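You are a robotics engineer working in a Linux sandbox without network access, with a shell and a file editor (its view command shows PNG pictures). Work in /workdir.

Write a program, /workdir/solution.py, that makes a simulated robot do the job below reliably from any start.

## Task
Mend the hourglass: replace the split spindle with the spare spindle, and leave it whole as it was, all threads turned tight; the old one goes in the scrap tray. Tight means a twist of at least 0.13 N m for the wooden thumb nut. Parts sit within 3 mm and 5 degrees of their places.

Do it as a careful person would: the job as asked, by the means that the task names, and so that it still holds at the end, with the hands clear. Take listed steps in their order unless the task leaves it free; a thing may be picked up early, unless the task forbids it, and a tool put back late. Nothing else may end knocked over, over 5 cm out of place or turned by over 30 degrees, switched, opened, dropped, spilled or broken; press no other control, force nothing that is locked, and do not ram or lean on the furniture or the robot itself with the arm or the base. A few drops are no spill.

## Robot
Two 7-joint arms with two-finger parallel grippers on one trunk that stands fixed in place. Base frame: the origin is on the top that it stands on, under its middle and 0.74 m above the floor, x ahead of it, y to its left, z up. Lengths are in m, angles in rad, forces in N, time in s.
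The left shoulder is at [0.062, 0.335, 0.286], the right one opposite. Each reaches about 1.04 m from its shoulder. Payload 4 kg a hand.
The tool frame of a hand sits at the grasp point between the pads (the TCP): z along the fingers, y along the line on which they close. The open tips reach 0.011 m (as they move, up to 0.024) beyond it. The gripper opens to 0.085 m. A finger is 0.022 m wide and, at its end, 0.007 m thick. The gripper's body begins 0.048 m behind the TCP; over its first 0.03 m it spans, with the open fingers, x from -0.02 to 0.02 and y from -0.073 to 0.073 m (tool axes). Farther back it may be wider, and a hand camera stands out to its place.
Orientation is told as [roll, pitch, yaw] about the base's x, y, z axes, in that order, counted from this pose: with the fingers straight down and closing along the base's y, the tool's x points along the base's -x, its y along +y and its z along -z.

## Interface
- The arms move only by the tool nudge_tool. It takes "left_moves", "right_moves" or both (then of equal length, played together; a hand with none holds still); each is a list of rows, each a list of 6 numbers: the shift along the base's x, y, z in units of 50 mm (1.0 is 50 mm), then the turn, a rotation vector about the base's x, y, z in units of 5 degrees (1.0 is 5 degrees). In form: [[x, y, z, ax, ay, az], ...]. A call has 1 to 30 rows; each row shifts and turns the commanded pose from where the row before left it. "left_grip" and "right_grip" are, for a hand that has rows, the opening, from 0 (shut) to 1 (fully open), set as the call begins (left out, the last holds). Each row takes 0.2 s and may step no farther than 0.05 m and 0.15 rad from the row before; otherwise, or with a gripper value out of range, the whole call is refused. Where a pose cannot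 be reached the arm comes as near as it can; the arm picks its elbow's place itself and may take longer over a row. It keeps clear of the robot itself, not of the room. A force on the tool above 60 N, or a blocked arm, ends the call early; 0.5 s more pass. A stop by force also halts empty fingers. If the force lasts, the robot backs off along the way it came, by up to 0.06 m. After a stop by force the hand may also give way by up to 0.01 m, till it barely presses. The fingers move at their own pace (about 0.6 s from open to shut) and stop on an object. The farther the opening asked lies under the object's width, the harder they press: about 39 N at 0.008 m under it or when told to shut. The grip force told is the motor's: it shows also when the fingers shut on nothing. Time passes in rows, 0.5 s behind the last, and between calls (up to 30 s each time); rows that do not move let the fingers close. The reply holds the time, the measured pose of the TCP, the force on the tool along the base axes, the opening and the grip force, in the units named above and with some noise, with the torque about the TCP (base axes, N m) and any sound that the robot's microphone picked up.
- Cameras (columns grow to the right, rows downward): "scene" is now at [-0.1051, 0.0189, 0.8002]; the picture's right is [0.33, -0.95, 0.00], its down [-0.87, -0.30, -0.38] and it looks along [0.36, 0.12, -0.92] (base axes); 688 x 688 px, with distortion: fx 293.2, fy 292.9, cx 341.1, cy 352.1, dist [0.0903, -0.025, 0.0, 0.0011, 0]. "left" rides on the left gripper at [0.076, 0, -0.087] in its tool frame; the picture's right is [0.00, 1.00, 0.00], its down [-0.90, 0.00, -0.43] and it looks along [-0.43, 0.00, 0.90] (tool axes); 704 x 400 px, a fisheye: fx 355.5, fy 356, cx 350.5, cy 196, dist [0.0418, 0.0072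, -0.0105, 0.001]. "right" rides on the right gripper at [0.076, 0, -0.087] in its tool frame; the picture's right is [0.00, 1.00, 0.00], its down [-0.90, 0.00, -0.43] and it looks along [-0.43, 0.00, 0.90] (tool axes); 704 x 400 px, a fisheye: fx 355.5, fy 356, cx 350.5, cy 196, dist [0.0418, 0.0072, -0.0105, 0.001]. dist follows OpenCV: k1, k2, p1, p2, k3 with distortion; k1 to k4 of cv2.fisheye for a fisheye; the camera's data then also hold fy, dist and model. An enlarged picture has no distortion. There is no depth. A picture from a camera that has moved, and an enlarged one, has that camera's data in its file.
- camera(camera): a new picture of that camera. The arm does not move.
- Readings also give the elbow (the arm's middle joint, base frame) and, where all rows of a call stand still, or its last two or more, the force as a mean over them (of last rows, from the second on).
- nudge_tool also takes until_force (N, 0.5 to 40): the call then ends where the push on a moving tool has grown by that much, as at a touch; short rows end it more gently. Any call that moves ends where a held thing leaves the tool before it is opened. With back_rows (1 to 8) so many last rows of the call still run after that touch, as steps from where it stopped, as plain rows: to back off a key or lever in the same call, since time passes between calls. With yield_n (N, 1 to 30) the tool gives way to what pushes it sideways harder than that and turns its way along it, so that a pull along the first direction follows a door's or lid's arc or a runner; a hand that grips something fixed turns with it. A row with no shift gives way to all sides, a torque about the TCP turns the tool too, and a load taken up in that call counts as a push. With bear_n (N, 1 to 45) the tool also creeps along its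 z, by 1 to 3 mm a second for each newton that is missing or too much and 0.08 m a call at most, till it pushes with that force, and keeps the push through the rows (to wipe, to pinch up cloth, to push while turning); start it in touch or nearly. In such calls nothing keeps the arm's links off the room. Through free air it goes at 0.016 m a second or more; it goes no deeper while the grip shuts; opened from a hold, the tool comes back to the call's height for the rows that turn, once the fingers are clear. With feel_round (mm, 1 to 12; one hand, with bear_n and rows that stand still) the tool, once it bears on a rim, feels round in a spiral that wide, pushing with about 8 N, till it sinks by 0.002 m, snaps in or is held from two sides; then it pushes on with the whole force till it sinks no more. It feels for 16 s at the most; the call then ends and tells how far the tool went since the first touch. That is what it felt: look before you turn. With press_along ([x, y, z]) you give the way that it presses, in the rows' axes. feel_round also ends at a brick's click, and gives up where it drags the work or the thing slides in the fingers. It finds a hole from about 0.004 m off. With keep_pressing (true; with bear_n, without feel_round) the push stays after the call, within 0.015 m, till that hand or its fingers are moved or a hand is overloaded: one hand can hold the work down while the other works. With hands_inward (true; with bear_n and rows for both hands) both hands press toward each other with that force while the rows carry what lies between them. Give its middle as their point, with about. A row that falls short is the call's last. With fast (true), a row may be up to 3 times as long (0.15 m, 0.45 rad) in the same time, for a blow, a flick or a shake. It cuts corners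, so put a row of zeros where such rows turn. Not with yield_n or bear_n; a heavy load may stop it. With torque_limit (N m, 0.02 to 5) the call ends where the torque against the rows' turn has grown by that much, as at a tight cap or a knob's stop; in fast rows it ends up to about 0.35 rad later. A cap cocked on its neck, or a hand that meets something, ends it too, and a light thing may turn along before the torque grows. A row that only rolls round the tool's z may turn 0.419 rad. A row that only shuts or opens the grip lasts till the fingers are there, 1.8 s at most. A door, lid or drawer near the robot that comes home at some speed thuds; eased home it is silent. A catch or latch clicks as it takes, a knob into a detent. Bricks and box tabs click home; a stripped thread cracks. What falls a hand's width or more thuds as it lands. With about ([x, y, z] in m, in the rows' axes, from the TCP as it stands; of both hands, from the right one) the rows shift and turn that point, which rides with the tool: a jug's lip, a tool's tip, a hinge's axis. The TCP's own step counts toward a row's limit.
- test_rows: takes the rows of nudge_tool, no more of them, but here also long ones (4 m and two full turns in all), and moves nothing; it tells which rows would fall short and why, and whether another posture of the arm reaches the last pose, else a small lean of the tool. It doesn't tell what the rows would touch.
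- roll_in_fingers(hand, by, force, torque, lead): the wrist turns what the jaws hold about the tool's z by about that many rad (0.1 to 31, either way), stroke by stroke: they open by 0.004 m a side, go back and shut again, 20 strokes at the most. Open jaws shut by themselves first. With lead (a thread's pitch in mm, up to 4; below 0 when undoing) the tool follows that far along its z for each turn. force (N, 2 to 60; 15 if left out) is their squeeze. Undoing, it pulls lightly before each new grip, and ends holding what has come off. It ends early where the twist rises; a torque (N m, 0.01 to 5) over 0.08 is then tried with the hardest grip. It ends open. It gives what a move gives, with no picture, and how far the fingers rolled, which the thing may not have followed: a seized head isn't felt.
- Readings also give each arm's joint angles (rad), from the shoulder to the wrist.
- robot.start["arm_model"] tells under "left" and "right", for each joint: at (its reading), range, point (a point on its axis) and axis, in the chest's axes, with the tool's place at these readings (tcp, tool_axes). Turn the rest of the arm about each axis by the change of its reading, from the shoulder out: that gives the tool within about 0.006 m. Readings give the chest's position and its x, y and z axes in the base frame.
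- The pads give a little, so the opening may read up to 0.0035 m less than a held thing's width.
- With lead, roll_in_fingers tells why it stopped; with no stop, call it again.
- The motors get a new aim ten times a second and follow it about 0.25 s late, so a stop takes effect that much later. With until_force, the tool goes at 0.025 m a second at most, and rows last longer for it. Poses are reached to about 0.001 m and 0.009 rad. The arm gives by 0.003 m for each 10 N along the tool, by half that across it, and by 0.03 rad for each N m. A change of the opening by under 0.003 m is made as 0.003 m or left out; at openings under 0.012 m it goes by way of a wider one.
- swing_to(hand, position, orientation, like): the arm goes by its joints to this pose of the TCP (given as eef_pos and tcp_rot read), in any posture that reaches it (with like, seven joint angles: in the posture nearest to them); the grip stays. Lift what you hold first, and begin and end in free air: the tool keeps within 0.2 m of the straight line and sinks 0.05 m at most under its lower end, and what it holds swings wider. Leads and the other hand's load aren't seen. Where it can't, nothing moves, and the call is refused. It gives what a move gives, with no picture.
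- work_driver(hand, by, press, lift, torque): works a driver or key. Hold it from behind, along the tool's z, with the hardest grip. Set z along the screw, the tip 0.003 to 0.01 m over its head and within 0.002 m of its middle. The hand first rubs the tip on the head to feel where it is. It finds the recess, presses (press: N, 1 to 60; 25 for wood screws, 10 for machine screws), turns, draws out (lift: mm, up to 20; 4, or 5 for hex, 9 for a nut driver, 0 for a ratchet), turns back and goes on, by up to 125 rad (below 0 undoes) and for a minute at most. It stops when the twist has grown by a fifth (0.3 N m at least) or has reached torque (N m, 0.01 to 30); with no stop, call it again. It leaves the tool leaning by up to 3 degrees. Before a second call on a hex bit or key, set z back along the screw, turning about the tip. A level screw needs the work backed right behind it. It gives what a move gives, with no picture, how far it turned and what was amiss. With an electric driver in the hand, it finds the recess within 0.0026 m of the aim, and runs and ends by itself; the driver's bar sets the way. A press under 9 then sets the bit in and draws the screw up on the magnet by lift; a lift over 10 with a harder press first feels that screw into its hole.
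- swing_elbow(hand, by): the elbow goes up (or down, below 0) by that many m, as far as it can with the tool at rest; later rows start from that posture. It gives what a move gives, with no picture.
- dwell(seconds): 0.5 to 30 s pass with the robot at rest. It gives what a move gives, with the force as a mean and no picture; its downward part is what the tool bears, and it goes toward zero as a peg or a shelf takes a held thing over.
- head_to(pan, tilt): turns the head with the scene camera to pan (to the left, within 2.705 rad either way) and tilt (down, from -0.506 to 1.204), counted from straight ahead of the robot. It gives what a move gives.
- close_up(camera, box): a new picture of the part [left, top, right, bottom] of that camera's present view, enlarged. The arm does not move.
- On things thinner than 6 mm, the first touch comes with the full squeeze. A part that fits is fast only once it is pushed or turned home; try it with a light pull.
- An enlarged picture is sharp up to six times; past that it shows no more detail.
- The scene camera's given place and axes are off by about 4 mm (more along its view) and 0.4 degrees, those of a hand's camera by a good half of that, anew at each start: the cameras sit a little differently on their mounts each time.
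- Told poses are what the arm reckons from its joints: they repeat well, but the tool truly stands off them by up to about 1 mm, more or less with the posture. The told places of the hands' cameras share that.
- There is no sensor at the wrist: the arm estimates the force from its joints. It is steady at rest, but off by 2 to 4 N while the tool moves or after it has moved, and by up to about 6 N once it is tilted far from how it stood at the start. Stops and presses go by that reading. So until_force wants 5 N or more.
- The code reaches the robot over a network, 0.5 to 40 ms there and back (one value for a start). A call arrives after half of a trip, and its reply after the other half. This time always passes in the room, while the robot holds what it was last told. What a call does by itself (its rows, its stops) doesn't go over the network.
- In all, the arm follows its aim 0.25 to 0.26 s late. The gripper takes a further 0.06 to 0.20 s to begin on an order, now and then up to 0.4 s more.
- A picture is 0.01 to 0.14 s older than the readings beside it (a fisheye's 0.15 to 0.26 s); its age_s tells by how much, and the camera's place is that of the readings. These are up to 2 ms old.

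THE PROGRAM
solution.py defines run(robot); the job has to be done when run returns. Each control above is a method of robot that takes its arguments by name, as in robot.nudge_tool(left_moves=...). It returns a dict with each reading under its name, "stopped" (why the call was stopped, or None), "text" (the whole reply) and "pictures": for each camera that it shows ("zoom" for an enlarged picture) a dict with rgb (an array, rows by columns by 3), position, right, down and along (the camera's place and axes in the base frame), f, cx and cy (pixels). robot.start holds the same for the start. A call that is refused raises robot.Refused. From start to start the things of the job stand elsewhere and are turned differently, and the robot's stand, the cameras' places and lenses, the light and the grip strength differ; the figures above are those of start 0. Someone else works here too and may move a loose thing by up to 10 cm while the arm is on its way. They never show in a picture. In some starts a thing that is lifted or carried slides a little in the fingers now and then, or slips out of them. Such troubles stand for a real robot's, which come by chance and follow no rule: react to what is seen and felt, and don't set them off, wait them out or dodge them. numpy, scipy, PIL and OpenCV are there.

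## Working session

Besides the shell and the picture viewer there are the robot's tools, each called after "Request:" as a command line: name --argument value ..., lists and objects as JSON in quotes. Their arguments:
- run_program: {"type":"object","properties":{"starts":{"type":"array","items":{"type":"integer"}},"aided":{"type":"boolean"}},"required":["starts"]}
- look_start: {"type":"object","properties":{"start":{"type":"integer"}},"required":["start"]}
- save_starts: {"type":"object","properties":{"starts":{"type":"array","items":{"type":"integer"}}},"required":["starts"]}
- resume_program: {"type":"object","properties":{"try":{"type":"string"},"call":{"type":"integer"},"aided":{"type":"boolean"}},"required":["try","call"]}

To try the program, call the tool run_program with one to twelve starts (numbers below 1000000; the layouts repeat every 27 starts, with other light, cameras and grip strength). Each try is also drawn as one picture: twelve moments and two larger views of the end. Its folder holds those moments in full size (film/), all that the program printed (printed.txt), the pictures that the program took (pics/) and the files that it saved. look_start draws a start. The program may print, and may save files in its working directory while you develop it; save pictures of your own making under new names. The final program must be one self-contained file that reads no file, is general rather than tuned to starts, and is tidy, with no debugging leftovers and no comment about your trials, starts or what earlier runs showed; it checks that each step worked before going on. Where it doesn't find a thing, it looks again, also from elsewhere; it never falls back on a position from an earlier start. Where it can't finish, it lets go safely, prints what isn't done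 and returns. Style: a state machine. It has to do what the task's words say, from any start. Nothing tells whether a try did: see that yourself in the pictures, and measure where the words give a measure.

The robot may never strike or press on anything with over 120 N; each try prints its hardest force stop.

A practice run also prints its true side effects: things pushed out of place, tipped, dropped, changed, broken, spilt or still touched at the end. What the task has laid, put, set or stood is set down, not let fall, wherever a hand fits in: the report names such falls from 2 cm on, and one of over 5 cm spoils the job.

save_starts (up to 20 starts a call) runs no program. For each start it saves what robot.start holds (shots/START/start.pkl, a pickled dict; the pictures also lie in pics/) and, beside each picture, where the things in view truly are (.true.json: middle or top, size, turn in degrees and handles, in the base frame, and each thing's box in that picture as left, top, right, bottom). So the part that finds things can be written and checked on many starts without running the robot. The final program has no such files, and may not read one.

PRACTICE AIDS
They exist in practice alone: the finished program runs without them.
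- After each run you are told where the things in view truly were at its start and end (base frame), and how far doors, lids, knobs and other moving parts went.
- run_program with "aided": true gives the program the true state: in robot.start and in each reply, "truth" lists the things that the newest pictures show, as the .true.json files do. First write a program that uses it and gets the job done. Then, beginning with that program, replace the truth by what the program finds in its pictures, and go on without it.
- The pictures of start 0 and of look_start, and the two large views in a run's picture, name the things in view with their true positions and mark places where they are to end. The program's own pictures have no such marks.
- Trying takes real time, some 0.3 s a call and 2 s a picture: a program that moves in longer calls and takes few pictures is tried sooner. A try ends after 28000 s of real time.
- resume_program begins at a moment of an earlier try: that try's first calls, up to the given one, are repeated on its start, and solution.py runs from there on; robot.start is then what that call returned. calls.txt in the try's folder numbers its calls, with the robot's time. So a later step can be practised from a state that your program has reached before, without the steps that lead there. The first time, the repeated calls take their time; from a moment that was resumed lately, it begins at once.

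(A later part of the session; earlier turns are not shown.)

```bash
cd /workdir; cat src/f_plan.py src/g_arm.py
```

```text
# ---------------------------------------------------------------- plans

# The TCP's height over a gripped nut's foot, the top's upper face and the spindles' upper ends.
NUT_GRIP, KNOB_GRIP, SPARE_GRIP, SPLIT_GRIP = 0.027, 0.0265, -0.008, 0.009
# The TCP's heights for looking at the hourglass, a nut or the top on the table and the tray, and for carrying.
LOOK_HEIGHT, NUT_LOOK_HEIGHT, TOP_LOOK_HEIGHT, TRAY_LOOK_HEIGHT = 0.225, 0.062, 0.078, 0.25
CARRY_HEIGHT, SPINDLE_CARRY_HEIGHT = 0.235, 0.32
# Openings of the fingers.
NUT_WIDTH, NUT_LIGHT, NUT_CLEAR = 0.0212, 0.018, 0.034
SPINDLE_WIDTH, SPINDLE_LIGHT, SPINDLE_CLEAR = 0.0143, 0.011, 0.028
KNOB_WIDTH, KNOB_CLEAR = 0.0255, 0.04
SHUT, OPEN = 0.0, 0.085
# Balls in the tool frame that cover a held part.
NUT_LOAD = [(0, 0, 0.016, 0.014)]
TOP_LOAD = [(*(0.052 * heading(a))[:2], 0.032, 0.014) for a in np.arange(16) * TAU / 16]
SPINDLE_LOAD = [(0, 0, z, 0.012) for z in np.linspace(0.03, 0.12, 6)]


def best_of(plans):
    return max(filter(None, plans), key=lambda plan: plan["merit"], default=None)


def stroke_range(bench, hand, rod, other):
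    return bench.roll_range(hand, rod, PLATE_TOP + NUT_GRIP, NUT_CLEAR, other=other, ignore=["hourglass"])


def hold_path(rod, toward, lean, hand):
    """From travel height to a slanted grip on a spindle's waist, with the camera underneath."""
    waist = at(rod, 0.075)
    pose = leaning(waist, toward, lean, within_stops(hand, waist + 0.25 * heading(toward), toward))
    back = -tool_axes(pose)[:, 2]
    ready = moved(pose, 0.075 * back + 0.02 * heading(toward))
    return [raised(ready, TRAVEL_HEIGHT), ready, moved(pose, 0.045 * back), moved(pose, 0.013 * back)]


def hold_options(bench, helper, glass):
    """The best few ways (merit, rod, path) to a grip on a spindle that leave the other hand room at the other rods."""
    worker, rods, options = other_hand(helper), rod_places(glass, 0), []
    for k, offset, lean in itertools.product(range(3), np.radians(np.arange(-48, 49, 6)), np.radians([44, 52, 60])):
        path = hold_path(rods[k], glass[2] + k * TAU / 3 + offset, lean, helper)
        if bench.gaps(helper, path, SPINDLE_CLEAR, ignore=[f"hourglass rod {k}"]).min() > 0:
            room = bench.room(helper, path, SPINDLE_CLEAR, other=rest_pose(worker), ignore=[f"hourglass rod {k}"])
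            far_room = bench.room(helper, path, SPINDLE_CLEAR, ignore=["hourglass"])
            if room > 0:
                merit = 20 * min(far_room, 0.03) + 60 * min(room, 0.004) - 0.5 * offset ** 2 - abs(lean - 0.9)
                options.append((merit, k, path))
    for merit, k, path in sorted(options, key=lambda option: -option[0])[:10]:
        spans = [np.ptp(stroke_range(bench, worker, rod, path[-1])) for rod in rods[:k] + rods[k + 1:]]
        if min(spans) > 1.2:
            yield merit + 0.2 * np.mean(spans), k, path


def can_park(bench, hand, other):
    """Whether a hand can reach bare places on the table."""
    poses = [upright(spot, NUT_GRIP, middle_roll(hand, spot) + roll)
             for spot in bench.spots(0.026, other)[::11] for roll in (-1.6, 0, 1.6)]
    return (bench.gaps(hand, poses, KNOB_CLEAR, other=other) > 0.006).sum() > 5


def plan_hold(bench, glass, home, nuts, parking):
    """How one hand steadies the hourglass by a spindle while the other turns the nuts of the other two rods.

    nuts are those still to be turned; with parking, they go onto the table. The plan's spin is the angle by which
    the hourglass has to be turned first; home is the bearing at which it belongs.
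    """
    plans = []
    for twist in (0, 0.35, -0.35, 0.7, -0.7, 1.05):
        bench.put_hourglass(glass + [0, 0, twist])
        for helper in SIDE:
            for merit, rod, path in hold_options(bench, helper, glass + [0, 0, twist]):
                if parking and not can_park(bench, other_hand(helper), path[-1]):
                    continue
                for third in (0, 1, -1):
                    spin, served = wrap(twist + third * TAU / 3), nuts - {(rod - third) % 3}
                    bother = 0.4 * (abs(spin) > 0.1) + 0.2 * (abs(wrap(glass[2] + spin - home)) > 0.2)
                    if served:
                        plans.append(dict(merit=merit + 2 * len(served) - bother, hand=helper, rod=rod, path=path,
                                          spin=spin, nuts=served))
        if plans:
            break
    bench.put_hourglass(glass)
    return best_of(plans)


def plan_turning(bench, hand, glass, angle):
    """The grip on the knob with which a hand turns the hourglass by this angle, or as far as it can."""
    low, high = bench.roll_range(hand, glass, PLATE_TOP + KNOB_GRIP, KNOB_CLEAR, other=rest_pose(other_hand(hand)),
                                 ignore=["hourglass"])
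    angle = np.clip(angle, low - high, high - low)
    if high > low:
        return dict(merit=high - low + np.linalg.norm(glass[:2] - shoulder(hand)[:2]), hand=hand, angle=angle,
                    grip=upright(glass, PLATE_TOP + KNOB_GRIP, (low + high - angle) / 2))
    return None


def plan_parking(bench, hand, start, radius, grip_height, load, other):
    """A bare spot to which a gripped part can be taken from start, as the pose in which it is let go of."""
    details = dict(other=other, load=load)
    for margin in (0.018, 0.006):
        for spot in bench.spots(radius + margin / 3, start):
            end, room = bench.grip_at(hand, spot, grip_height, KNOB_CLEAR, start[5], other=other)
            if room > margin and bench.room(hand, [raised(end, CARRY_HEIGHT), end], KNOB_CLEAR, **details) > margin:
                route = bench.route(hand, start, end, CARRY_HEIGHT, KNOB_WIDTH, **details)
                if route:
                    return dict(merit=10 * margin - np.linalg.norm(spot - start[:2]), hand=hand, grip=start,
                                route=route, end=end)
    return None


def plan_lifting(bench, hand, glass):
    """The grip on the top's knob and the way to a bare spot."""
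    other = rest_pose(other_hand(hand))
    grip, room = bench.grip_at(hand, glass, PLATE_TOP + KNOB_GRIP, KNOB_CLEAR, middle_roll(hand, glass), other=other,
                               ignore=["hourglass"])
    if room > 0:
        return plan_parking(bench, hand, grip, PLATE_RADIUS + 0.003, PLATE_THICKNESS + KNOB_GRIP, TOP_LOAD, other)
    return None


def plan_capping(bench, hand, glass, top):
    """The grip on the lying top's knob and the pose in which the top is back on its rods."""
    plans, details = [], dict(other=rest_pose(other_hand(hand)), ignore=["top", "hourglass"])
    for roll in middle_roll(hand, top) + np.linspace(-2.6, 2.6, 27):
        grip = upright(top, PLATE_THICKNESS + KNOB_GRIP, roll)
        seat = upright(glass, PLATE_TOP + KNOB_GRIP, within_stops(hand, glass, roll + glass[2] - top[2]))
        room = min(bench.room(hand, [raised(grip, CARRY_HEIGHT), grip], KNOB_CLEAR, load=TOP_LOAD, **details),
                   bench.gaps(hand, [raised(grip, TOP_LOOK_HEIGHT), seat], OPEN, **details).min())
        route = room > 0 and bench.route(hand, grip, seat, CARRY_HEIGHT, KNOB_WIDTH, load=TOP_LOAD, **details)
        if route:
            merit = min(room, 0.02) - 0.002 * abs(seat[5] - roll) - 0.001 * abs(seat[5] - middle_roll(hand, glass))
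            plans.append(dict(merit=merit, hand=hand, grip=grip, route=route, seat=seat))
    return best_of(plans)


def spindle_grips(bench, hand, glass, k, z):
    """Upright grips on the head of spindle k that keep the fingers off the glass, the squarest first."""
    rod, options = rod_places(glass, 0)[k], []
    for side, offset in itertools.product((0, np.pi), (0, -0.25, 0.25)):
        grip = upright(rod, z, within_stops(hand, rod, glass[2] + k * TAU / 3 + side + offset))
        if bench.room(hand, [raised(grip, TRAVEL_HEIGHT), grip], SPINDLE_CLEAR, other=rest_pose(other_hand(hand)),
                      ignore=[f"hourglass rod {k}"]) > 0:
            options.append((abs(offset) + 0.05 * abs(grip[5] - middle_roll(hand, rod)), grip))
    return [grip for _, grip in sorted(options, key=lambda option: option[0])]


def lay_path(tray, toward, lean, roll):
    """Poses that set a spindle's foot in the tray and let it swivel in the fingers until it lies."""
    hinge = SPLIT_GRIP + 0.006
    length = SPINDLE_LENGTH - 0.006
    foot = at(tray, 0.009) - 0.056 * heading(toward)
    poses = []
    for share in np.linspace(0, 1, 9):
        slope = lean + share * (np.radians(86.5) - lean)
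        head = foot + length * (np.sin(slope) * heading(toward) + np.cos(slope) * UP)
        pose = leaning(head, toward, lean * (1 - share), roll)
        poses.append(moved(pose, -hinge * tool_axes(pose)[:, 2]))
    return poses


def over_tray(hand, tray):
    """From where a hand looks at the tray: a little to the side that is away from the other arm."""
    return at(tray, 0) + 0.025 * heading(bearing(at(tray, 0) - shoulder(other_hand(hand))))


def plan_laying(bench, hand, start, tray):
    """With a spindle in the hand: the ways from start to over the tray, on down to it, and through the laying."""
    plans, details = [], dict(other=rest_pose(other_hand(hand)), ignore=["tray"])
    for toward in tray[2] + np.add.outer((0, np.pi), (0, -0.3, 0.3)).ravel():
        for side, lean in itertools.product((0, np.pi), (0.7, 0.56, 0.44)):
            roll = within_stops(hand, tray, toward + side)
            laying = lay_path(tray, toward, lean, roll)
            descent = [upright(over_tray(hand, tray), TRAY_LOOK_HEIGHT, roll), raised(laying[0], 0.2),
                       moved(laying[0], 0.012 * UP)]
            room = min(bench.room(hand, laying + [raised(laying[-1], TRAVEL_HEIGHT)], SPINDLE_CLEAR, **details),
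                       bench.room(hand, descent, SPINDLE_WIDTH, load=SPINDLE_LOAD, **details))
            route = room > 0 and bench.route(hand, start, descent[0], SPINDLE_CARRY_HEIGHT, SPINDLE_WIDTH,
                                             load=SPINDLE_LOAD, **details)
            if route:
                merit = min(room, 0.02) + 0.08 * lean - 0.001 * abs(roll - start[5]) - 0.02 * abs(np.sin(toward - tray[2]))
                plans.append(dict(merit=merit, route=route, descent=descent, laying=laying))
    return best_of(plans)


def plan_pulling(bench, hand, glass, k, tray):
    """A grip on the split spindle with which the hand can also lay it in the tray."""
    for grip in spindle_grips(bench, hand, glass, k, SPINDLE_TOP + SPLIT_GRIP)[:3]:
        laying = plan_laying(bench, hand, grip, tray)
        if laying:
            return dict(merit=laying["merit"], hand=hand, grip=grip)
    return None


def plan_fetching(bench, hand, glass, k, spare):
    """The grip on the spare in its block and the grip with which it ends on rod k."""
    plans, details = [], dict(other=rest_pose(other_hand(hand)), ignore=["spare"])
    for seat in spindle_grips(bench, hand, glass, k, SPINDLE_TOP + SPARE_GRIP)[:3]:
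        for roll in middle_roll(hand, spare) + np.linspace(-2.6, 2.6, 27):
            grip = upright(spare, SPARE_TOP + SPARE_GRIP, roll)
            room = bench.room(hand, [raised(grip, SPINDLE_CARRY_HEIGHT), grip], NUT_CLEAR, **details)
            route = room > 0 and bench.route(hand, grip, seat, SPINDLE_CARRY_HEIGHT, SPINDLE_WIDTH, load=SPINDLE_LOAD,
                                             **details)
            if route:
                merit = min(room, 0.02) - 0.002 * abs(roll - seat[5])
                plans.append(dict(merit=merit, hand=hand, grip=grip, route=route, seat=seat))
        if plans:
            break
    return best_of(plans)


def plan_setting(bench, hand, glass, k, spot):
    """The grip on a nut that stands on the table and the way to rod k."""
    plans, details = [], dict(other=rest_pose(other_hand(hand)), ignore=[f"nut {k}"])
    rod = rod_places(glass, 0)[k]
    low, high = stroke_range(bench, hand, rod, details["other"])
    for roll in middle_roll(hand, spot) + np.linspace(-2.5, 2.5, 15):
        grip, seat = upright(spot, NUT_GRIP, roll), upright(rod, 0, np.clip(roll, low + 0.4, high - 0.4))
        room = bench.room(hand, [raised(grip, CARRY_HEIGHT), grip], NUT_CLEAR, **details)
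        route = room > 0 and high - low > 0.8 \
            and bench.route(hand, grip, seat, CARRY_HEIGHT, NUT_WIDTH, load=NUT_LOAD, **details)
        if route:
            merit = min(room, 0.02) + 0.001 * (high - low - abs(roll - middle_roll(hand, rod))) - 0.002 * len(route)
            plans.append(dict(merit=merit, hand=hand, grip=grip, route=route))
    return best_of(plans)


# ---------------------------------------------------------------- one arm

class Trouble(Exception):
    """A step did not work."""


class Arm:
    """Moves one arm, keeps track of its commanded pose and takes pictures with its camera."""

    CAMERA_PLACE = np.array([0.076, 0.0, -0.087])
    CAMERA_AXES = np.array([[0.0, 1.0, 0.0], [-0.9, 0.0, -0.43], [-0.43, 0.0, 0.9]]).T
    SMALLEST_SHIFT = 0.0002

    def __init__(self, robot, hand):
        self.robot, self.hand = robot, hand
        self.reply = robot.start
        self.aim = self.pose()
        self.mount = np.zeros(6)
        self.grey = None            # the table's colour to this camera
        self.way_back = None        # the poses that take the carried part to where it can be let go of

    # ---- readings

    def read(self, name):
        return np.array(self.reply[f"{self.hand}_{name}"], float)

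    def axes(self):
        return Rotation.from_euler("xyz", self.read("tcp_rot")).as_matrix() @ np.diag([-1.0, 1.0, -1.0])

    def point(self, offset=(0, 0, 0)):
        """Where a point of the tool frame is."""
        return self.read("eef_pos") + self.axes() @ offset

    def in_fingers(self, point):
        """A point of a gripped part in the tool frame; the fingers have centred it between them."""
        return (point - self.point()) @ self.axes() * [1, 0, 1]

    def pose(self):
        axes = self.axes()
        hinge = np.cross(UP, -axes[:, 2])
        lean = hinge * np.arctan2(np.linalg.norm(hinge), -axes[2, 2]) / max(np.linalg.norm(hinge), 1e-9)
        wound = middle_roll(self.hand, self.point((0, 0, -HAND_LENGTH))) - SIDE[self.hand] * self.read("joint angles")[6]
        return np.array([*self.point(), *lean[:2], wound + wrap(bearing(turn(lean).T @ axes[:, 0]) - wound)])

    def gap(self):
        return float(self.read("finger_gap"))

    def is_holding(self):
        return self.gap() > 0.006 and self.read("gripper_force") > 5

    # ---- moves

    def swing(self, pose):
        """Goes by the joints to a pose in free air, into the posture that the plans assume."""
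        orientation = Rotation.from_matrix(tool_axes(pose) @ np.diag([-1.0, 1.0, -1.0])).as_euler("xyz")
        self.reply = self.robot.swing_to(hand=self.hand, position=pose[:3].tolist(), orientation=orientation.tolist(),
                                         like=posture(self.hand, pose[None])[0][0].tolist())
        self.aim = pose.copy()
        if self.reply["stopped"]:
            self.aim = self.pose()
            raise Trouble(f"the {self.hand} arm was stopped ({self.reply['stopped']})")

    def follow(self, poses, grip=None, force=None, torque=None):
        """One row for each pose. A force or a torque, if given, ends the (straight) move; returns whether it did."""
        poses = np.reshape(poses, (-1, 6))
        for first in range(0, len(poses), 30):
            path = np.vstack([self.aim, poses[first:first + 30]])
            for before, pose in zip(path, path[1:]):
                if np.linalg.norm(pose[:3] - before[:3]) < self.SMALLEST_SHIFT:
                    pose[:3] = before[:3]
            axes = tool_axes(path)
            turns = Rotation.from_matrix(axes[1:] @ axes[:-1].transpose(0, 2, 1)).as_rotvec()
            rows = np.hstack([np.diff(path[:, :3], axis=0) / 0.05, np.degrees(turns) / 5]).round(6)
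            orders = {f"{self.hand}_moves": rows.tolist()}
            if grip is not None and first == 0:
                orders[f"{self.hand}_grip"] = min(grip / OPEN, 1.0)
            if force is not None:
                orders["until_force"] = force
            if torque is not None:
                orders["torque_limit"] = torque
            self.reply = self.robot.nudge_tool(**orders)
            self.aim = path[-1]
            if " asked" in (self.reply["stopped"] or ""):
                way = path[-1] - path[0]
                self.aim = path[0] + way * (way @ (self.pose() - path[0])) / max(way @ way, 1e-9)
                return True
            if self.reply["stopped"]:
                self.aim = self.pose()
                raise Trouble(f"the {self.hand} arm was stopped ({self.reply['stopped']})")
        return False

    def glide(self, *corners, step=0.03, grip=None, force=None):
        """Goes through poses in straight lines."""
        legs = [between(a, b, step, 0.13) for a, b in zip((self.aim, *corners), corners)]
        return self.follow(np.vstack([pose for leg in legs for pose in (leg, leg[-1:])]), grip, force)

    def reach(self, *corners, grip=None):
        """Glides through free air and makes sure of having arrived."""
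        self.glide(*corners, grip=grip)
        for attempt in range(4):
            miss = abs(self.pose() - corners[-1])
            if miss[:3].max() < 0.002 + 0.0007 * attempt and miss[3:].max() < 0.02 + 0.007 * attempt:
                return
            if attempt:
                self.aim = self.pose()
            self.glide(corners[-1])
        raise Trouble(f"the {self.hand} hand does not reach its place")

    def grip(self, gap):
        self.follow([self.aim, self.aim], gap)

    def twist(self, end, grip):
        """Sets the fingers, then rolls the wrist."""
        self.follow(np.vstack([self.aim, self.aim, between(self.aim, end, 0.01, 0.19)]), grip)

    def rise(self, z=TRAVEL_HEIGHT):
        if self.aim[2] < z - 0.005:
            self.glide(raised(self.aim, z))

    def travel(self, pose, grip):
        """With an empty hand: across at a safe height and straight down to a pose."""
        change = abs(pose - self.aim)
        if self.aim[2] < LOOK_HEIGHT - 0.005 or np.hypot(*change[:2]) > 0.06 or change[3:].max() > 0.1:
            self.rise()
            self.swing(raised(pose, max(pose[2], TRAVEL_HEIGHT)))
        self.reach(raised(pose, max(pose[2], self.aim[2])), pose, grip=grip)

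    def rest(self):
        if np.linalg.norm(self.aim[:3] - rest_pose(self.hand)[:3]) > 0.01:
            self.rise()
            self.swing(rest_pose(self.hand))

    def line_up(self, target, z, tip=(0, 0, 0), roll=None):
        """Steers a point of the tool over the target, and comes down to z in ever smaller stages."""
        for height in (max(self.aim[2] - z, 0.005), 0.005, 0.003, 0.002, 0.001, 0.0):
            miss = at(target, 0) - at(self.point(tip), 0)
            twist = 0.0 if roll is None else wrap(roll - self.pose()[5])
            if np.linalg.norm(miss) < 0.0004 and abs(twist) < 0.005:
                if height < 0.004:
                    break
                if height > 0.005:
                    continue
            share = 1.0 if height > 0.005 else 0.7
            self.glide(raised(moved(self.aim, share * miss, share * twist), z + height), step=0.01)
        if self.aim[2] > z + self.SMALLEST_SHIFT:
            self.glide(raised(self.aim, z))

    def feel_down(self, z):
        """Lowers the hand toward z till something bears it; returns whether anything does."""
        touched = self.follow(between(self.aim, raised(self.aim, z), 0.001, 0.1), force=5)
        return touched or self.point()[2] > z + 0.0015

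    def pull_up(self, height, step=0.003):
        """Lifts what is gripped; returns whether it came without a fight."""
        return not self.glide(moved(self.aim, height * UP), step=step, force=12)

    def pick(self, place, z, width, grip=SHUT):
        self.line_up(place, z)
        self.grip(grip)
        self.check_grip(width)

    def check_grip(self, width):
        if abs(self.gap() - width) > 0.003 or not self.is_holding():
            raise Trouble(f"the {self.hand} fingers do not hold the part")

    def carry(self, route):
        """Lifts a part from where it rests and takes it along a route."""
        self.way_back = [*route[-2:0:-1], raised(self.aim, route[0][2]), self.aim]
        if not self.pull_up(0.02):
            raise Trouble("the part sticks")
        self.reach(raised(self.aim, route[0][2]), *route[1:])

    def set_down(self):
        """Takes the held part to its resting place, feels for the ground and lets go."""
        *route, place = self.way_back
        self.reach(raised(self.aim, max(self.aim[2], route[0][2])), *route, moved(place, 0.016 * UP))
        self.way_back = [raised(place, place[2] + 0.016), place]
        if not self.feel_down(place[2] - 0.009):
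            raise Trouble("no ground is felt under the part")
        self.way_back = None
        self.grip(self.gap() + 0.014)

    # ---- pictures

    def look(self, middle, half):
        """An enlarged picture that reaches about half (m) round a point."""
        self.follow([self.aim])
        lens = self.robot.start["pictures"][self.hand]
        local = (middle - self.point(self.CAMERA_PLACE)) @ self.axes() @ self.CAMERA_AXES
        off_axis = np.arctan2(np.hypot(*local[:2]), local[2])
        pixel = np.array([lens["cx"], lens["cy"]]) + lens["f"] * off_axis * local[:2] / max(np.hypot(*local[:2]), 1e-6)
        size = np.array(lens["rgb"].shape[1::-1])
        reach = min(lens["f"] * np.arctan(half / np.linalg.norm(local)), size[1] / 2)
        pixel = np.clip(pixel, reach, size - reach)
        reply = self.robot.close_up(camera=self.hand, box=[int(v) for v in (*(pixel - reach), *(pixel + reach))])
        return View(reply["pictures"]["zoom"], self.mount)

    def looks(self, middle, half):
        """Pictures of a point: one from here and, for as long as more are asked for, others from elsewhere."""
        start = self.aim
        yield self.look(middle, half)
        for lift, ahead in ((0.012, -0.01), (0.03, 0.008)):
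            self.reach(moved(start, lift * UP + ahead * heading(start[5])))
            yield self.look(middle, half)
```

```bash
cd /workdir; sed -n 1,330p src/h_job.py
```

```text
# ---------------------------------------------------------------- the job

class State(enum.Enum):
    SURVEY = "find the things"
    CALIBRATE = "measure the hourglass"
    STEADY = "steady the hourglass"
    LET_GO = "let go of the hourglass"
    UNSCREW = "take a nut off"
    LIFT_TOP = "take the top off"
    PULL_SPLIT = "take the split spindle off"
    SCRAP = "lay the split spindle in the tray"
    FIT_SPARE = "fit the spare spindle"
    FIT_TOP = "put the top back"
    SET_NUT = "set a nut on its rod"
    SCREW_ON = "screw a nut tight"
    TURN_BACK = "turn the hourglass back to how it stood"
    INSPECT = "check the hourglass"
    RECOVER = "withdraw the hands"
    GIVE_UP = "let go of everything"
    DONE = "done"


STEPS = [State.CALIBRATE, *[State.UNSCREW] * 3, State.LIFT_TOP, State.PULL_SPLIT, State.SCRAP, State.FIT_SPARE,
         State.FIT_TOP, *[State.SET_NUT] * 3, *[State.SCREW_ON] * 3, State.TURN_BACK, State.INSPECT]
MOST_TROUBLES, MOST_STATES = 10, 120
TIGHT_TORQUE = 0.24
LAST_TURNS = 0.6            # of a nut, made while feeling for its seat


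class Job:
    """A state machine: each state is a method that returns the next state, or raises Trouble."""

    def __init__(self, robot):
        self.robot = robot
        self.arms = {hand: Arm(robot, hand) for hand in SIDE}
        self.bench = Bench()
        self.todo = list(STEPS)
        self.overviews = []
        self.head_error = np.zeros(3)
        self.glass = None           # the hourglass's pose
        self.home = None            # the bearing at which it belongs
        self.tray = None
        self.spare = None
        self.top = None             # the top's pose while it lies on the table
        self.parked = {}            # for each rod whose nut is on the table, the nut's place
        self.slack = {}             # for each nut that is back on its rod but not tight, the turns that it lacks
        self.split = None           # the rod of the split spindle
        self.hold = None            # the plan by which a hand steadies the hourglass

    def run(self, state=State.SURVEY):
        troubles = 0
        for count in itertools.count():
            if state is State.DONE:
                return
            if troubles > MOST_TROUBLES or count > MOST_STATES:
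                state = State.GIVE_UP
            try:
                state = getattr(self, state.name.lower())()
            except Exception as trouble:
                print(f"Could not {state.value}: {trouble}.")
                troubles += 1
                state = State.DONE if state is State.GIVE_UP else State.RECOVER

    def next_state(self):
        """The first step that is left to do, or the taking or leaving of the hold that it calls for."""
        if not self.todo:
            return State.DONE
        nuts = self.nuts_to_turn()
        if self.hold and not self.hold["nuts"] & nuts:
            return State.LET_GO
        return State.STEADY if nuts and not self.hold else self.todo[0]

    def tick_off(self):
        self.todo.pop(0)

    def nuts_on(self):
        """For each rod that bears its nut, the height of the nut's foot."""
        return {k: PLATE_TOP + THREAD_PITCH * self.slack.get(k, 0) for k in range(3) if k not in self.parked}

    def nuts_to_turn(self):
        return set({State.UNSCREW: self.nuts_on(), State.SCREW_ON: self.slack}.get(self.todo[0], ()))

    def other_arm(self, arm):
        return self.arms[other_hand(arm.hand)]

    def choose(self, planner, *details):
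        """Plans a step for either hand; returns the better placed arm and its plan, with the other arm at rest."""
        plan = best_of(planner(self.bench, hand, self.glass, *details) for hand in SIDE)
        if plan is None:
            raise Trouble("neither hand has room for it")
        self.arms[other_hand(plan["hand"])].rest()
        return self.arms[plan["hand"]], plan

    # ---- finding the things

    def survey(self):
        for arm in sorted(self.arms.values(), key=lambda arm: -SIDE[arm.hand] * arm.point()[1]):
            arm.rest()
        self.overviews = []
        if State.CALIBRATE in self.todo:
            self.glass = self.search("the hourglass", 0.3, find_hourglass, np.array([0.15, 0, 0]), 0.33, 0.002)
        else:
            view = self.overview(0)
            pose, score = find_hourglass(view, table_colour(view), self.glass, 0.2, 0.0015, self.nuts_on())
            if score > 0.3:
                self.notice_move(pose)
        self.map_bench()
        return self.next_state()

    def overview(self, index):
        """A picture of the table: the first three are from the head, turned each time, and two are from the hands."""
        if index == len(self.overviews) and index < 3:
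            self.robot.head_to(pan=(0.0, 0.6, -0.6)[index], tilt=1.2)
            whole = View(self.robot.camera(camera="scene")["pictures"]["scene"])
            corners = whole.project([(x, y, 0) for x in (-0.25, 0.52) for y in (-0.39, 0.39)])
            corners = np.clip(corners, 0, whole.rgb.shape[1::-1])
            box = [int(v) for v in (*corners.min(0), *corners.max(0))]
            self.overviews.append(View(self.robot.close_up(camera="scene", box=box)["pictures"]["zoom"]))
            self.overviews[-1].place += self.head_error
        elif index == len(self.overviews):
            arm = list(self.arms.values())[index - 3]
            place = (0.2, 0.12 * SIDE[arm.hand])
            arm.travel(upright(place, 0.5, within_stops(arm.hand, place, 0.0)), None)
            self.overviews.append(arm.look(at(place, 0), 0.4))
            arm.rest()
        return self.overviews[index]

    def search(self, name, least_score, finder, *details):
        for index in range(5):
            view = self.overview(index)
            found, score = finder(view, table_colour(view), *details)
            if score > least_score:
                return found
        raise Trouble(f"{name} is not seen")

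    def map_bench(self):
        view, bench = self.overview(0), self.bench
        grey = table_colour(view)
        bench.bare = find_bare_table(view, grey, bench.chart)
        bench.remove("sheet")
        for k, corners in enumerate(find_printed_sheets(view, grey)):
            bench.put_sheet(f"sheet {k}", corners, self.glass)
        self.place_hourglass(self.glass)
        self.place_tray(self.search("the scrap tray", 0.5, find_tray, (0.12, 0), 0.38))
        if State.FIT_SPARE in self.todo:
            self.spare = self.search("the spare spindle", 0.2, find_spare, (0.12, 0), 0.36, 0.002)
            bench.put("spare", self.spare, 0.009, SPARE_TOP)
            bench.put("spare block", self.spare, 0.04, 0.02)
        if self.top is not None:
            place, score = find_lying_top(view, grey, self.top)
            if score > 0.4:
                self.place_top(np.array([*place, self.top[2]]))
        for k, spot in self.parked.items():
            others = [(self.glass, 0.08, NUT_MIDDLE), (self.spare, 0.02, SPARE_TOP)] \
                + [(other, 0.015, 0.0) for j, other in self.parked.items() if j != k]
            place, score = find_lying_nut(view, grey, spot, others)
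            if score > 0.4:
                self.place_nut(k, place)

    def notice_move(self, pose):
        """Whether someone has moved the hourglass, to this pose; if so, that is where it now belongs."""
        if np.linalg.norm(pose[:2] - self.glass[:2]) < 0.015:
            return False
        self.home += pose[2] - self.glass[2]
        self.place_hourglass(pose)
        return True

    def place_hourglass(self, pose):
        self.glass = pose
        self.bench.put_hourglass(pose, self.top is None)

    def place_tray(self, pose):
        self.tray = pose
        self.bench.put("tray", rectangle(pose, *TRAY_SIZE[:2]), 0.0, TRAY_SIZE[2])

    def place_top(self, pose):
        self.top = pose
        self.bench.put("top", pose[:2], PLATE_RADIUS, 0.031)

    def place_nut(self, k, place):
        self.parked[k] = place[:2]
        self.bench.put(f"nut {k}", place[:2], 0.022, 0.022)

    def calibrate(self):
        rough = self.glass
        for arm in self.arms.values():
            self.calibrate_camera(arm)
            arm.rest()
        self.home = self.glass[2]
        if np.linalg.norm(self.glass[:2] - rough[:2]) < 0.02:
            self.head_error += at(self.glass - rough, 0)
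            self.overviews[0].place += at(self.glass - rough, 0)
            self.map_bench()
        self.tick_off()
        return self.next_state()

    def calibrate_camera(self, arm):
        """Looks at the nuts from several sides, to learn both the hourglass's pose and the camera's mount."""
        low, high = self.roll_range_over(arm, LOOK_HEIGHT)
        rolls = (low + high) / 2 + np.array([-1, 0, 1]) * min(2.0, (high - low) / 2)
        arm.travel(upright(self.glass, 0.285, rolls[0]), OPEN)
        views = [arm.look(at(self.glass, NUT_MIDDLE), 0.13)]
        colours = self.bench.chart.lay(views[0], 0.0)[self.bench.bare > 0.015]
        arm.grey = np.median(colours[colours.min(1) > 0], axis=0)
        pose, score = find_hourglass(views[0], arm.grey, self.glass, 0.09, 0.001)
        if score < 0.3:
            raise Trouble("the hourglass is not where it was")
        for roll in rolls:
            arm.reach(upright(pose, LOOK_HEIGHT, roll))
            views.append(arm.look(at(pose, NUT_MIDDLE), 0.08))
        pose, mount, share = fit_mount(views, arm.grey, pose)
        if share < 0.45:
            raise Trouble("the pictures of the nuts do not agree")
        arm.mount = mount
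        self.place_hourglass(pose)

    def roll_range_over(self, arm, z):
        return self.bench.roll_range(arm.hand, self.glass, z, OPEN, other=self.other_arm(arm).aim, ignore=["hourglass"])

    def see_hourglass(self, arm, roll):
        """Measures the hourglass's pose from above, if need be from other sides and higher up; returns the picture."""
        nuts = self.nuts_on()
        for z, half, aside in ((LOOK_HEIGHT, 0.085, 0), (0.33, 0.2, 0), (LOOK_HEIGHT, 0.085, 1.0), (0.33, 0.2, 1.6)):
            low, high = self.roll_range_over(arm, z)
            arm.travel(upright(self.glass, z, np.clip(roll + np.copysign(aside, low + high - 2 * roll), low, high)), OPEN)
            view = arm.look(at(self.glass, ROD_TOP), half)
            pose, score = find_hourglass(view, arm.grey, self.glass, half, half / 125, nuts)
            if score > 0.3 and self.notice_move(pose):
                raise Trouble("the hourglass has been moved")
            pose, shares = match_outlines(view, lambda pose: rod_parts(pose, nuts), pose, [0.004, 0.004, 0.06])
            if score > 0.3 and shares.mean() > 0.35 and z == LOOK_HEIGHT:
                turned = abs(pose[2] - self.glass[2])
                self.place_hourglass(pose)
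                if turned > 0.2:
                    raise Trouble("the hourglass has turned")
                return view
        raise Trouble("the hourglass is not seen")

    @staticmethod
    def see_nut(arm, foot):
        """Where the nut stands that is expected with its foot at this point."""
        for view in arm.looks(foot + 0.011 * UP, 0.05):
            chart = Chart(foot, 0.022, 0.0007)
            marks = nut_marks(view, arm.grey, chart, foot[2])
            place, cell = chart.peak(marks)
            place, shares = match_outlines(view, lambda place: [(NUT, at(place, foot[2]))], place, [0.007] * 2)
            if marks[cell] > 0.25 and shares[0] > 0.4:
                return at(place, foot[2])
        raise Trouble("the nut is not where it was")

    def see_tray(self, arm):
        """Measures the tray's pose from above; returns the picture."""
        for view in arm.looks(at(self.tray, 0.015), 0.14):
            pose, share = find_tray(view, arm.grey, self.tray, 0.2)
            if share > 0.5:
                self.place_tray(pose)
                return view
        raise Trouble("the tray is not where it was")

    def see_spare(self, arm):
        for view in arm.looks(at(self.spare, SPARE_TOP - 0.01), 0.05):
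            place, score = find_spare(view, arm.grey, self.spare, 0.03, 0.001)
            place, shares = match_outlines(view, head_parts, place, [0.009] * 2)
            if score > 0.25 and shares.mean() > 0.55:
                return place
        raise Trouble("the spare is not where it was")

    def see_lying_top(self, arm):
        z = PLATE_THICKNESS
        for view in arm.looks(at(self.top, z), 0.08):
            place, _ = match_outlines(view, lambda place: top_parts(place, z), self.top[:2], [0.014] * 2)
            for turned in np.radians([0, 15, -15, 30, -30, 45, -45, 60]):
                angle, _ = match_outlines(view, lambda angle: hole_parts([*place, *angle], z), self.top[2:] + turned, [0.15])
                pose, shares = fit_outlines(lambda pose: [(view, *part) for part in top_parts(pose, z) + hole_parts(pose, z)],
                                            [*place, *angle], [0.002, 0.002, 0.03])
                if shares[:2].mean() > 0.45 and shares[2:].mean() > 0.5:
                    return pose
        raise Trouble("the top is not where it was")

    def see_part_and_rod(self, arm, shape, length, k):
        """In one picture: the end of rod k and, in the tool frame, the foot of the part that is held over it."""
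        rod = rod_places(self.glass, ROD_TOP)[k]
        for view in arm.looks(rod + 0.02 * UP, 0.05):
            chart, foot = Chart(rod, 0.012, 0.0005), arm.point((0, 0, length))
            marks = rod_marks(view, arm.grey, chart)
            end, cell = chart.peak(marks)
            end, end_shares = match_outlines(view, lambda place: [(ROD_END, at(place, ROD_TOP))], end, [0.003] * 2)
            place, shares = match_outlines(view, lambda place: [(shape, at(place, foot[2]))], foot[:2], [0.009] * 2)
            if marks[cell] > 0.35 and min(end_shares[0], shares[0]) > 0.4:
                return end, (at(place, foot[2]) - arm.point()) @ arm.axes()
        raise Trouble("the part and its rod are not both seen")

    # ---- holding and turning the hourglass

    def steady(self):
        plan = plan_hold(self.bench, self.glass, self.home, self.nuts_to_turn(), self.todo[0] is State.UNSCREW)
        if plan is None:
            raise Trouble("no hand can get at a spindle")
        if abs(plan["spin"]) > 0.1:
            self.turn_hourglass(plan["spin"])
            return State.STEADY
        helper, worker = self.arms[plan["hand"]], self.arms[other_hand(plan["hand"])]
        worker.rest()
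        helper.rise()
        helper.swing(plan["path"][0])
        helper.reach(plan["path"][1], grip=SPINDLE_CLEAR)
        rod = rod_places(self.glass, 0)[plan["rod"]]
        self.see_hourglass(worker, middle_roll(worker.hand, self.glass))
        plan["path"] = [moved(pose, rod_places(self.glass, 0)[plan["rod"]] - rod) for pose in plan["path"]]
        self.hold = plan
        helper.reach(plan["path"][2])
        if helper.glide(plan["path"][3], step=0.005, force=8):
            raise Trouble("the steadying hand met something")
        helper.grip(SHUT)
        helper.check_grip(SPINDLE_WIDTH)
        return self.next_state()

    def let_go(self):
        helper, path = self.arms[self.hold["hand"]], self.hold["path"]
        self.other_arm(helper).rest()
        helper.grip(SPINDLE_CLEAR)
        helper.glide(path[2], step=0.01)
        self.hold = None
        helper.glide(path[1], path[0])
        helper.rest()
        return self.next_state()

    def turn_hourglass(self, angle):
```

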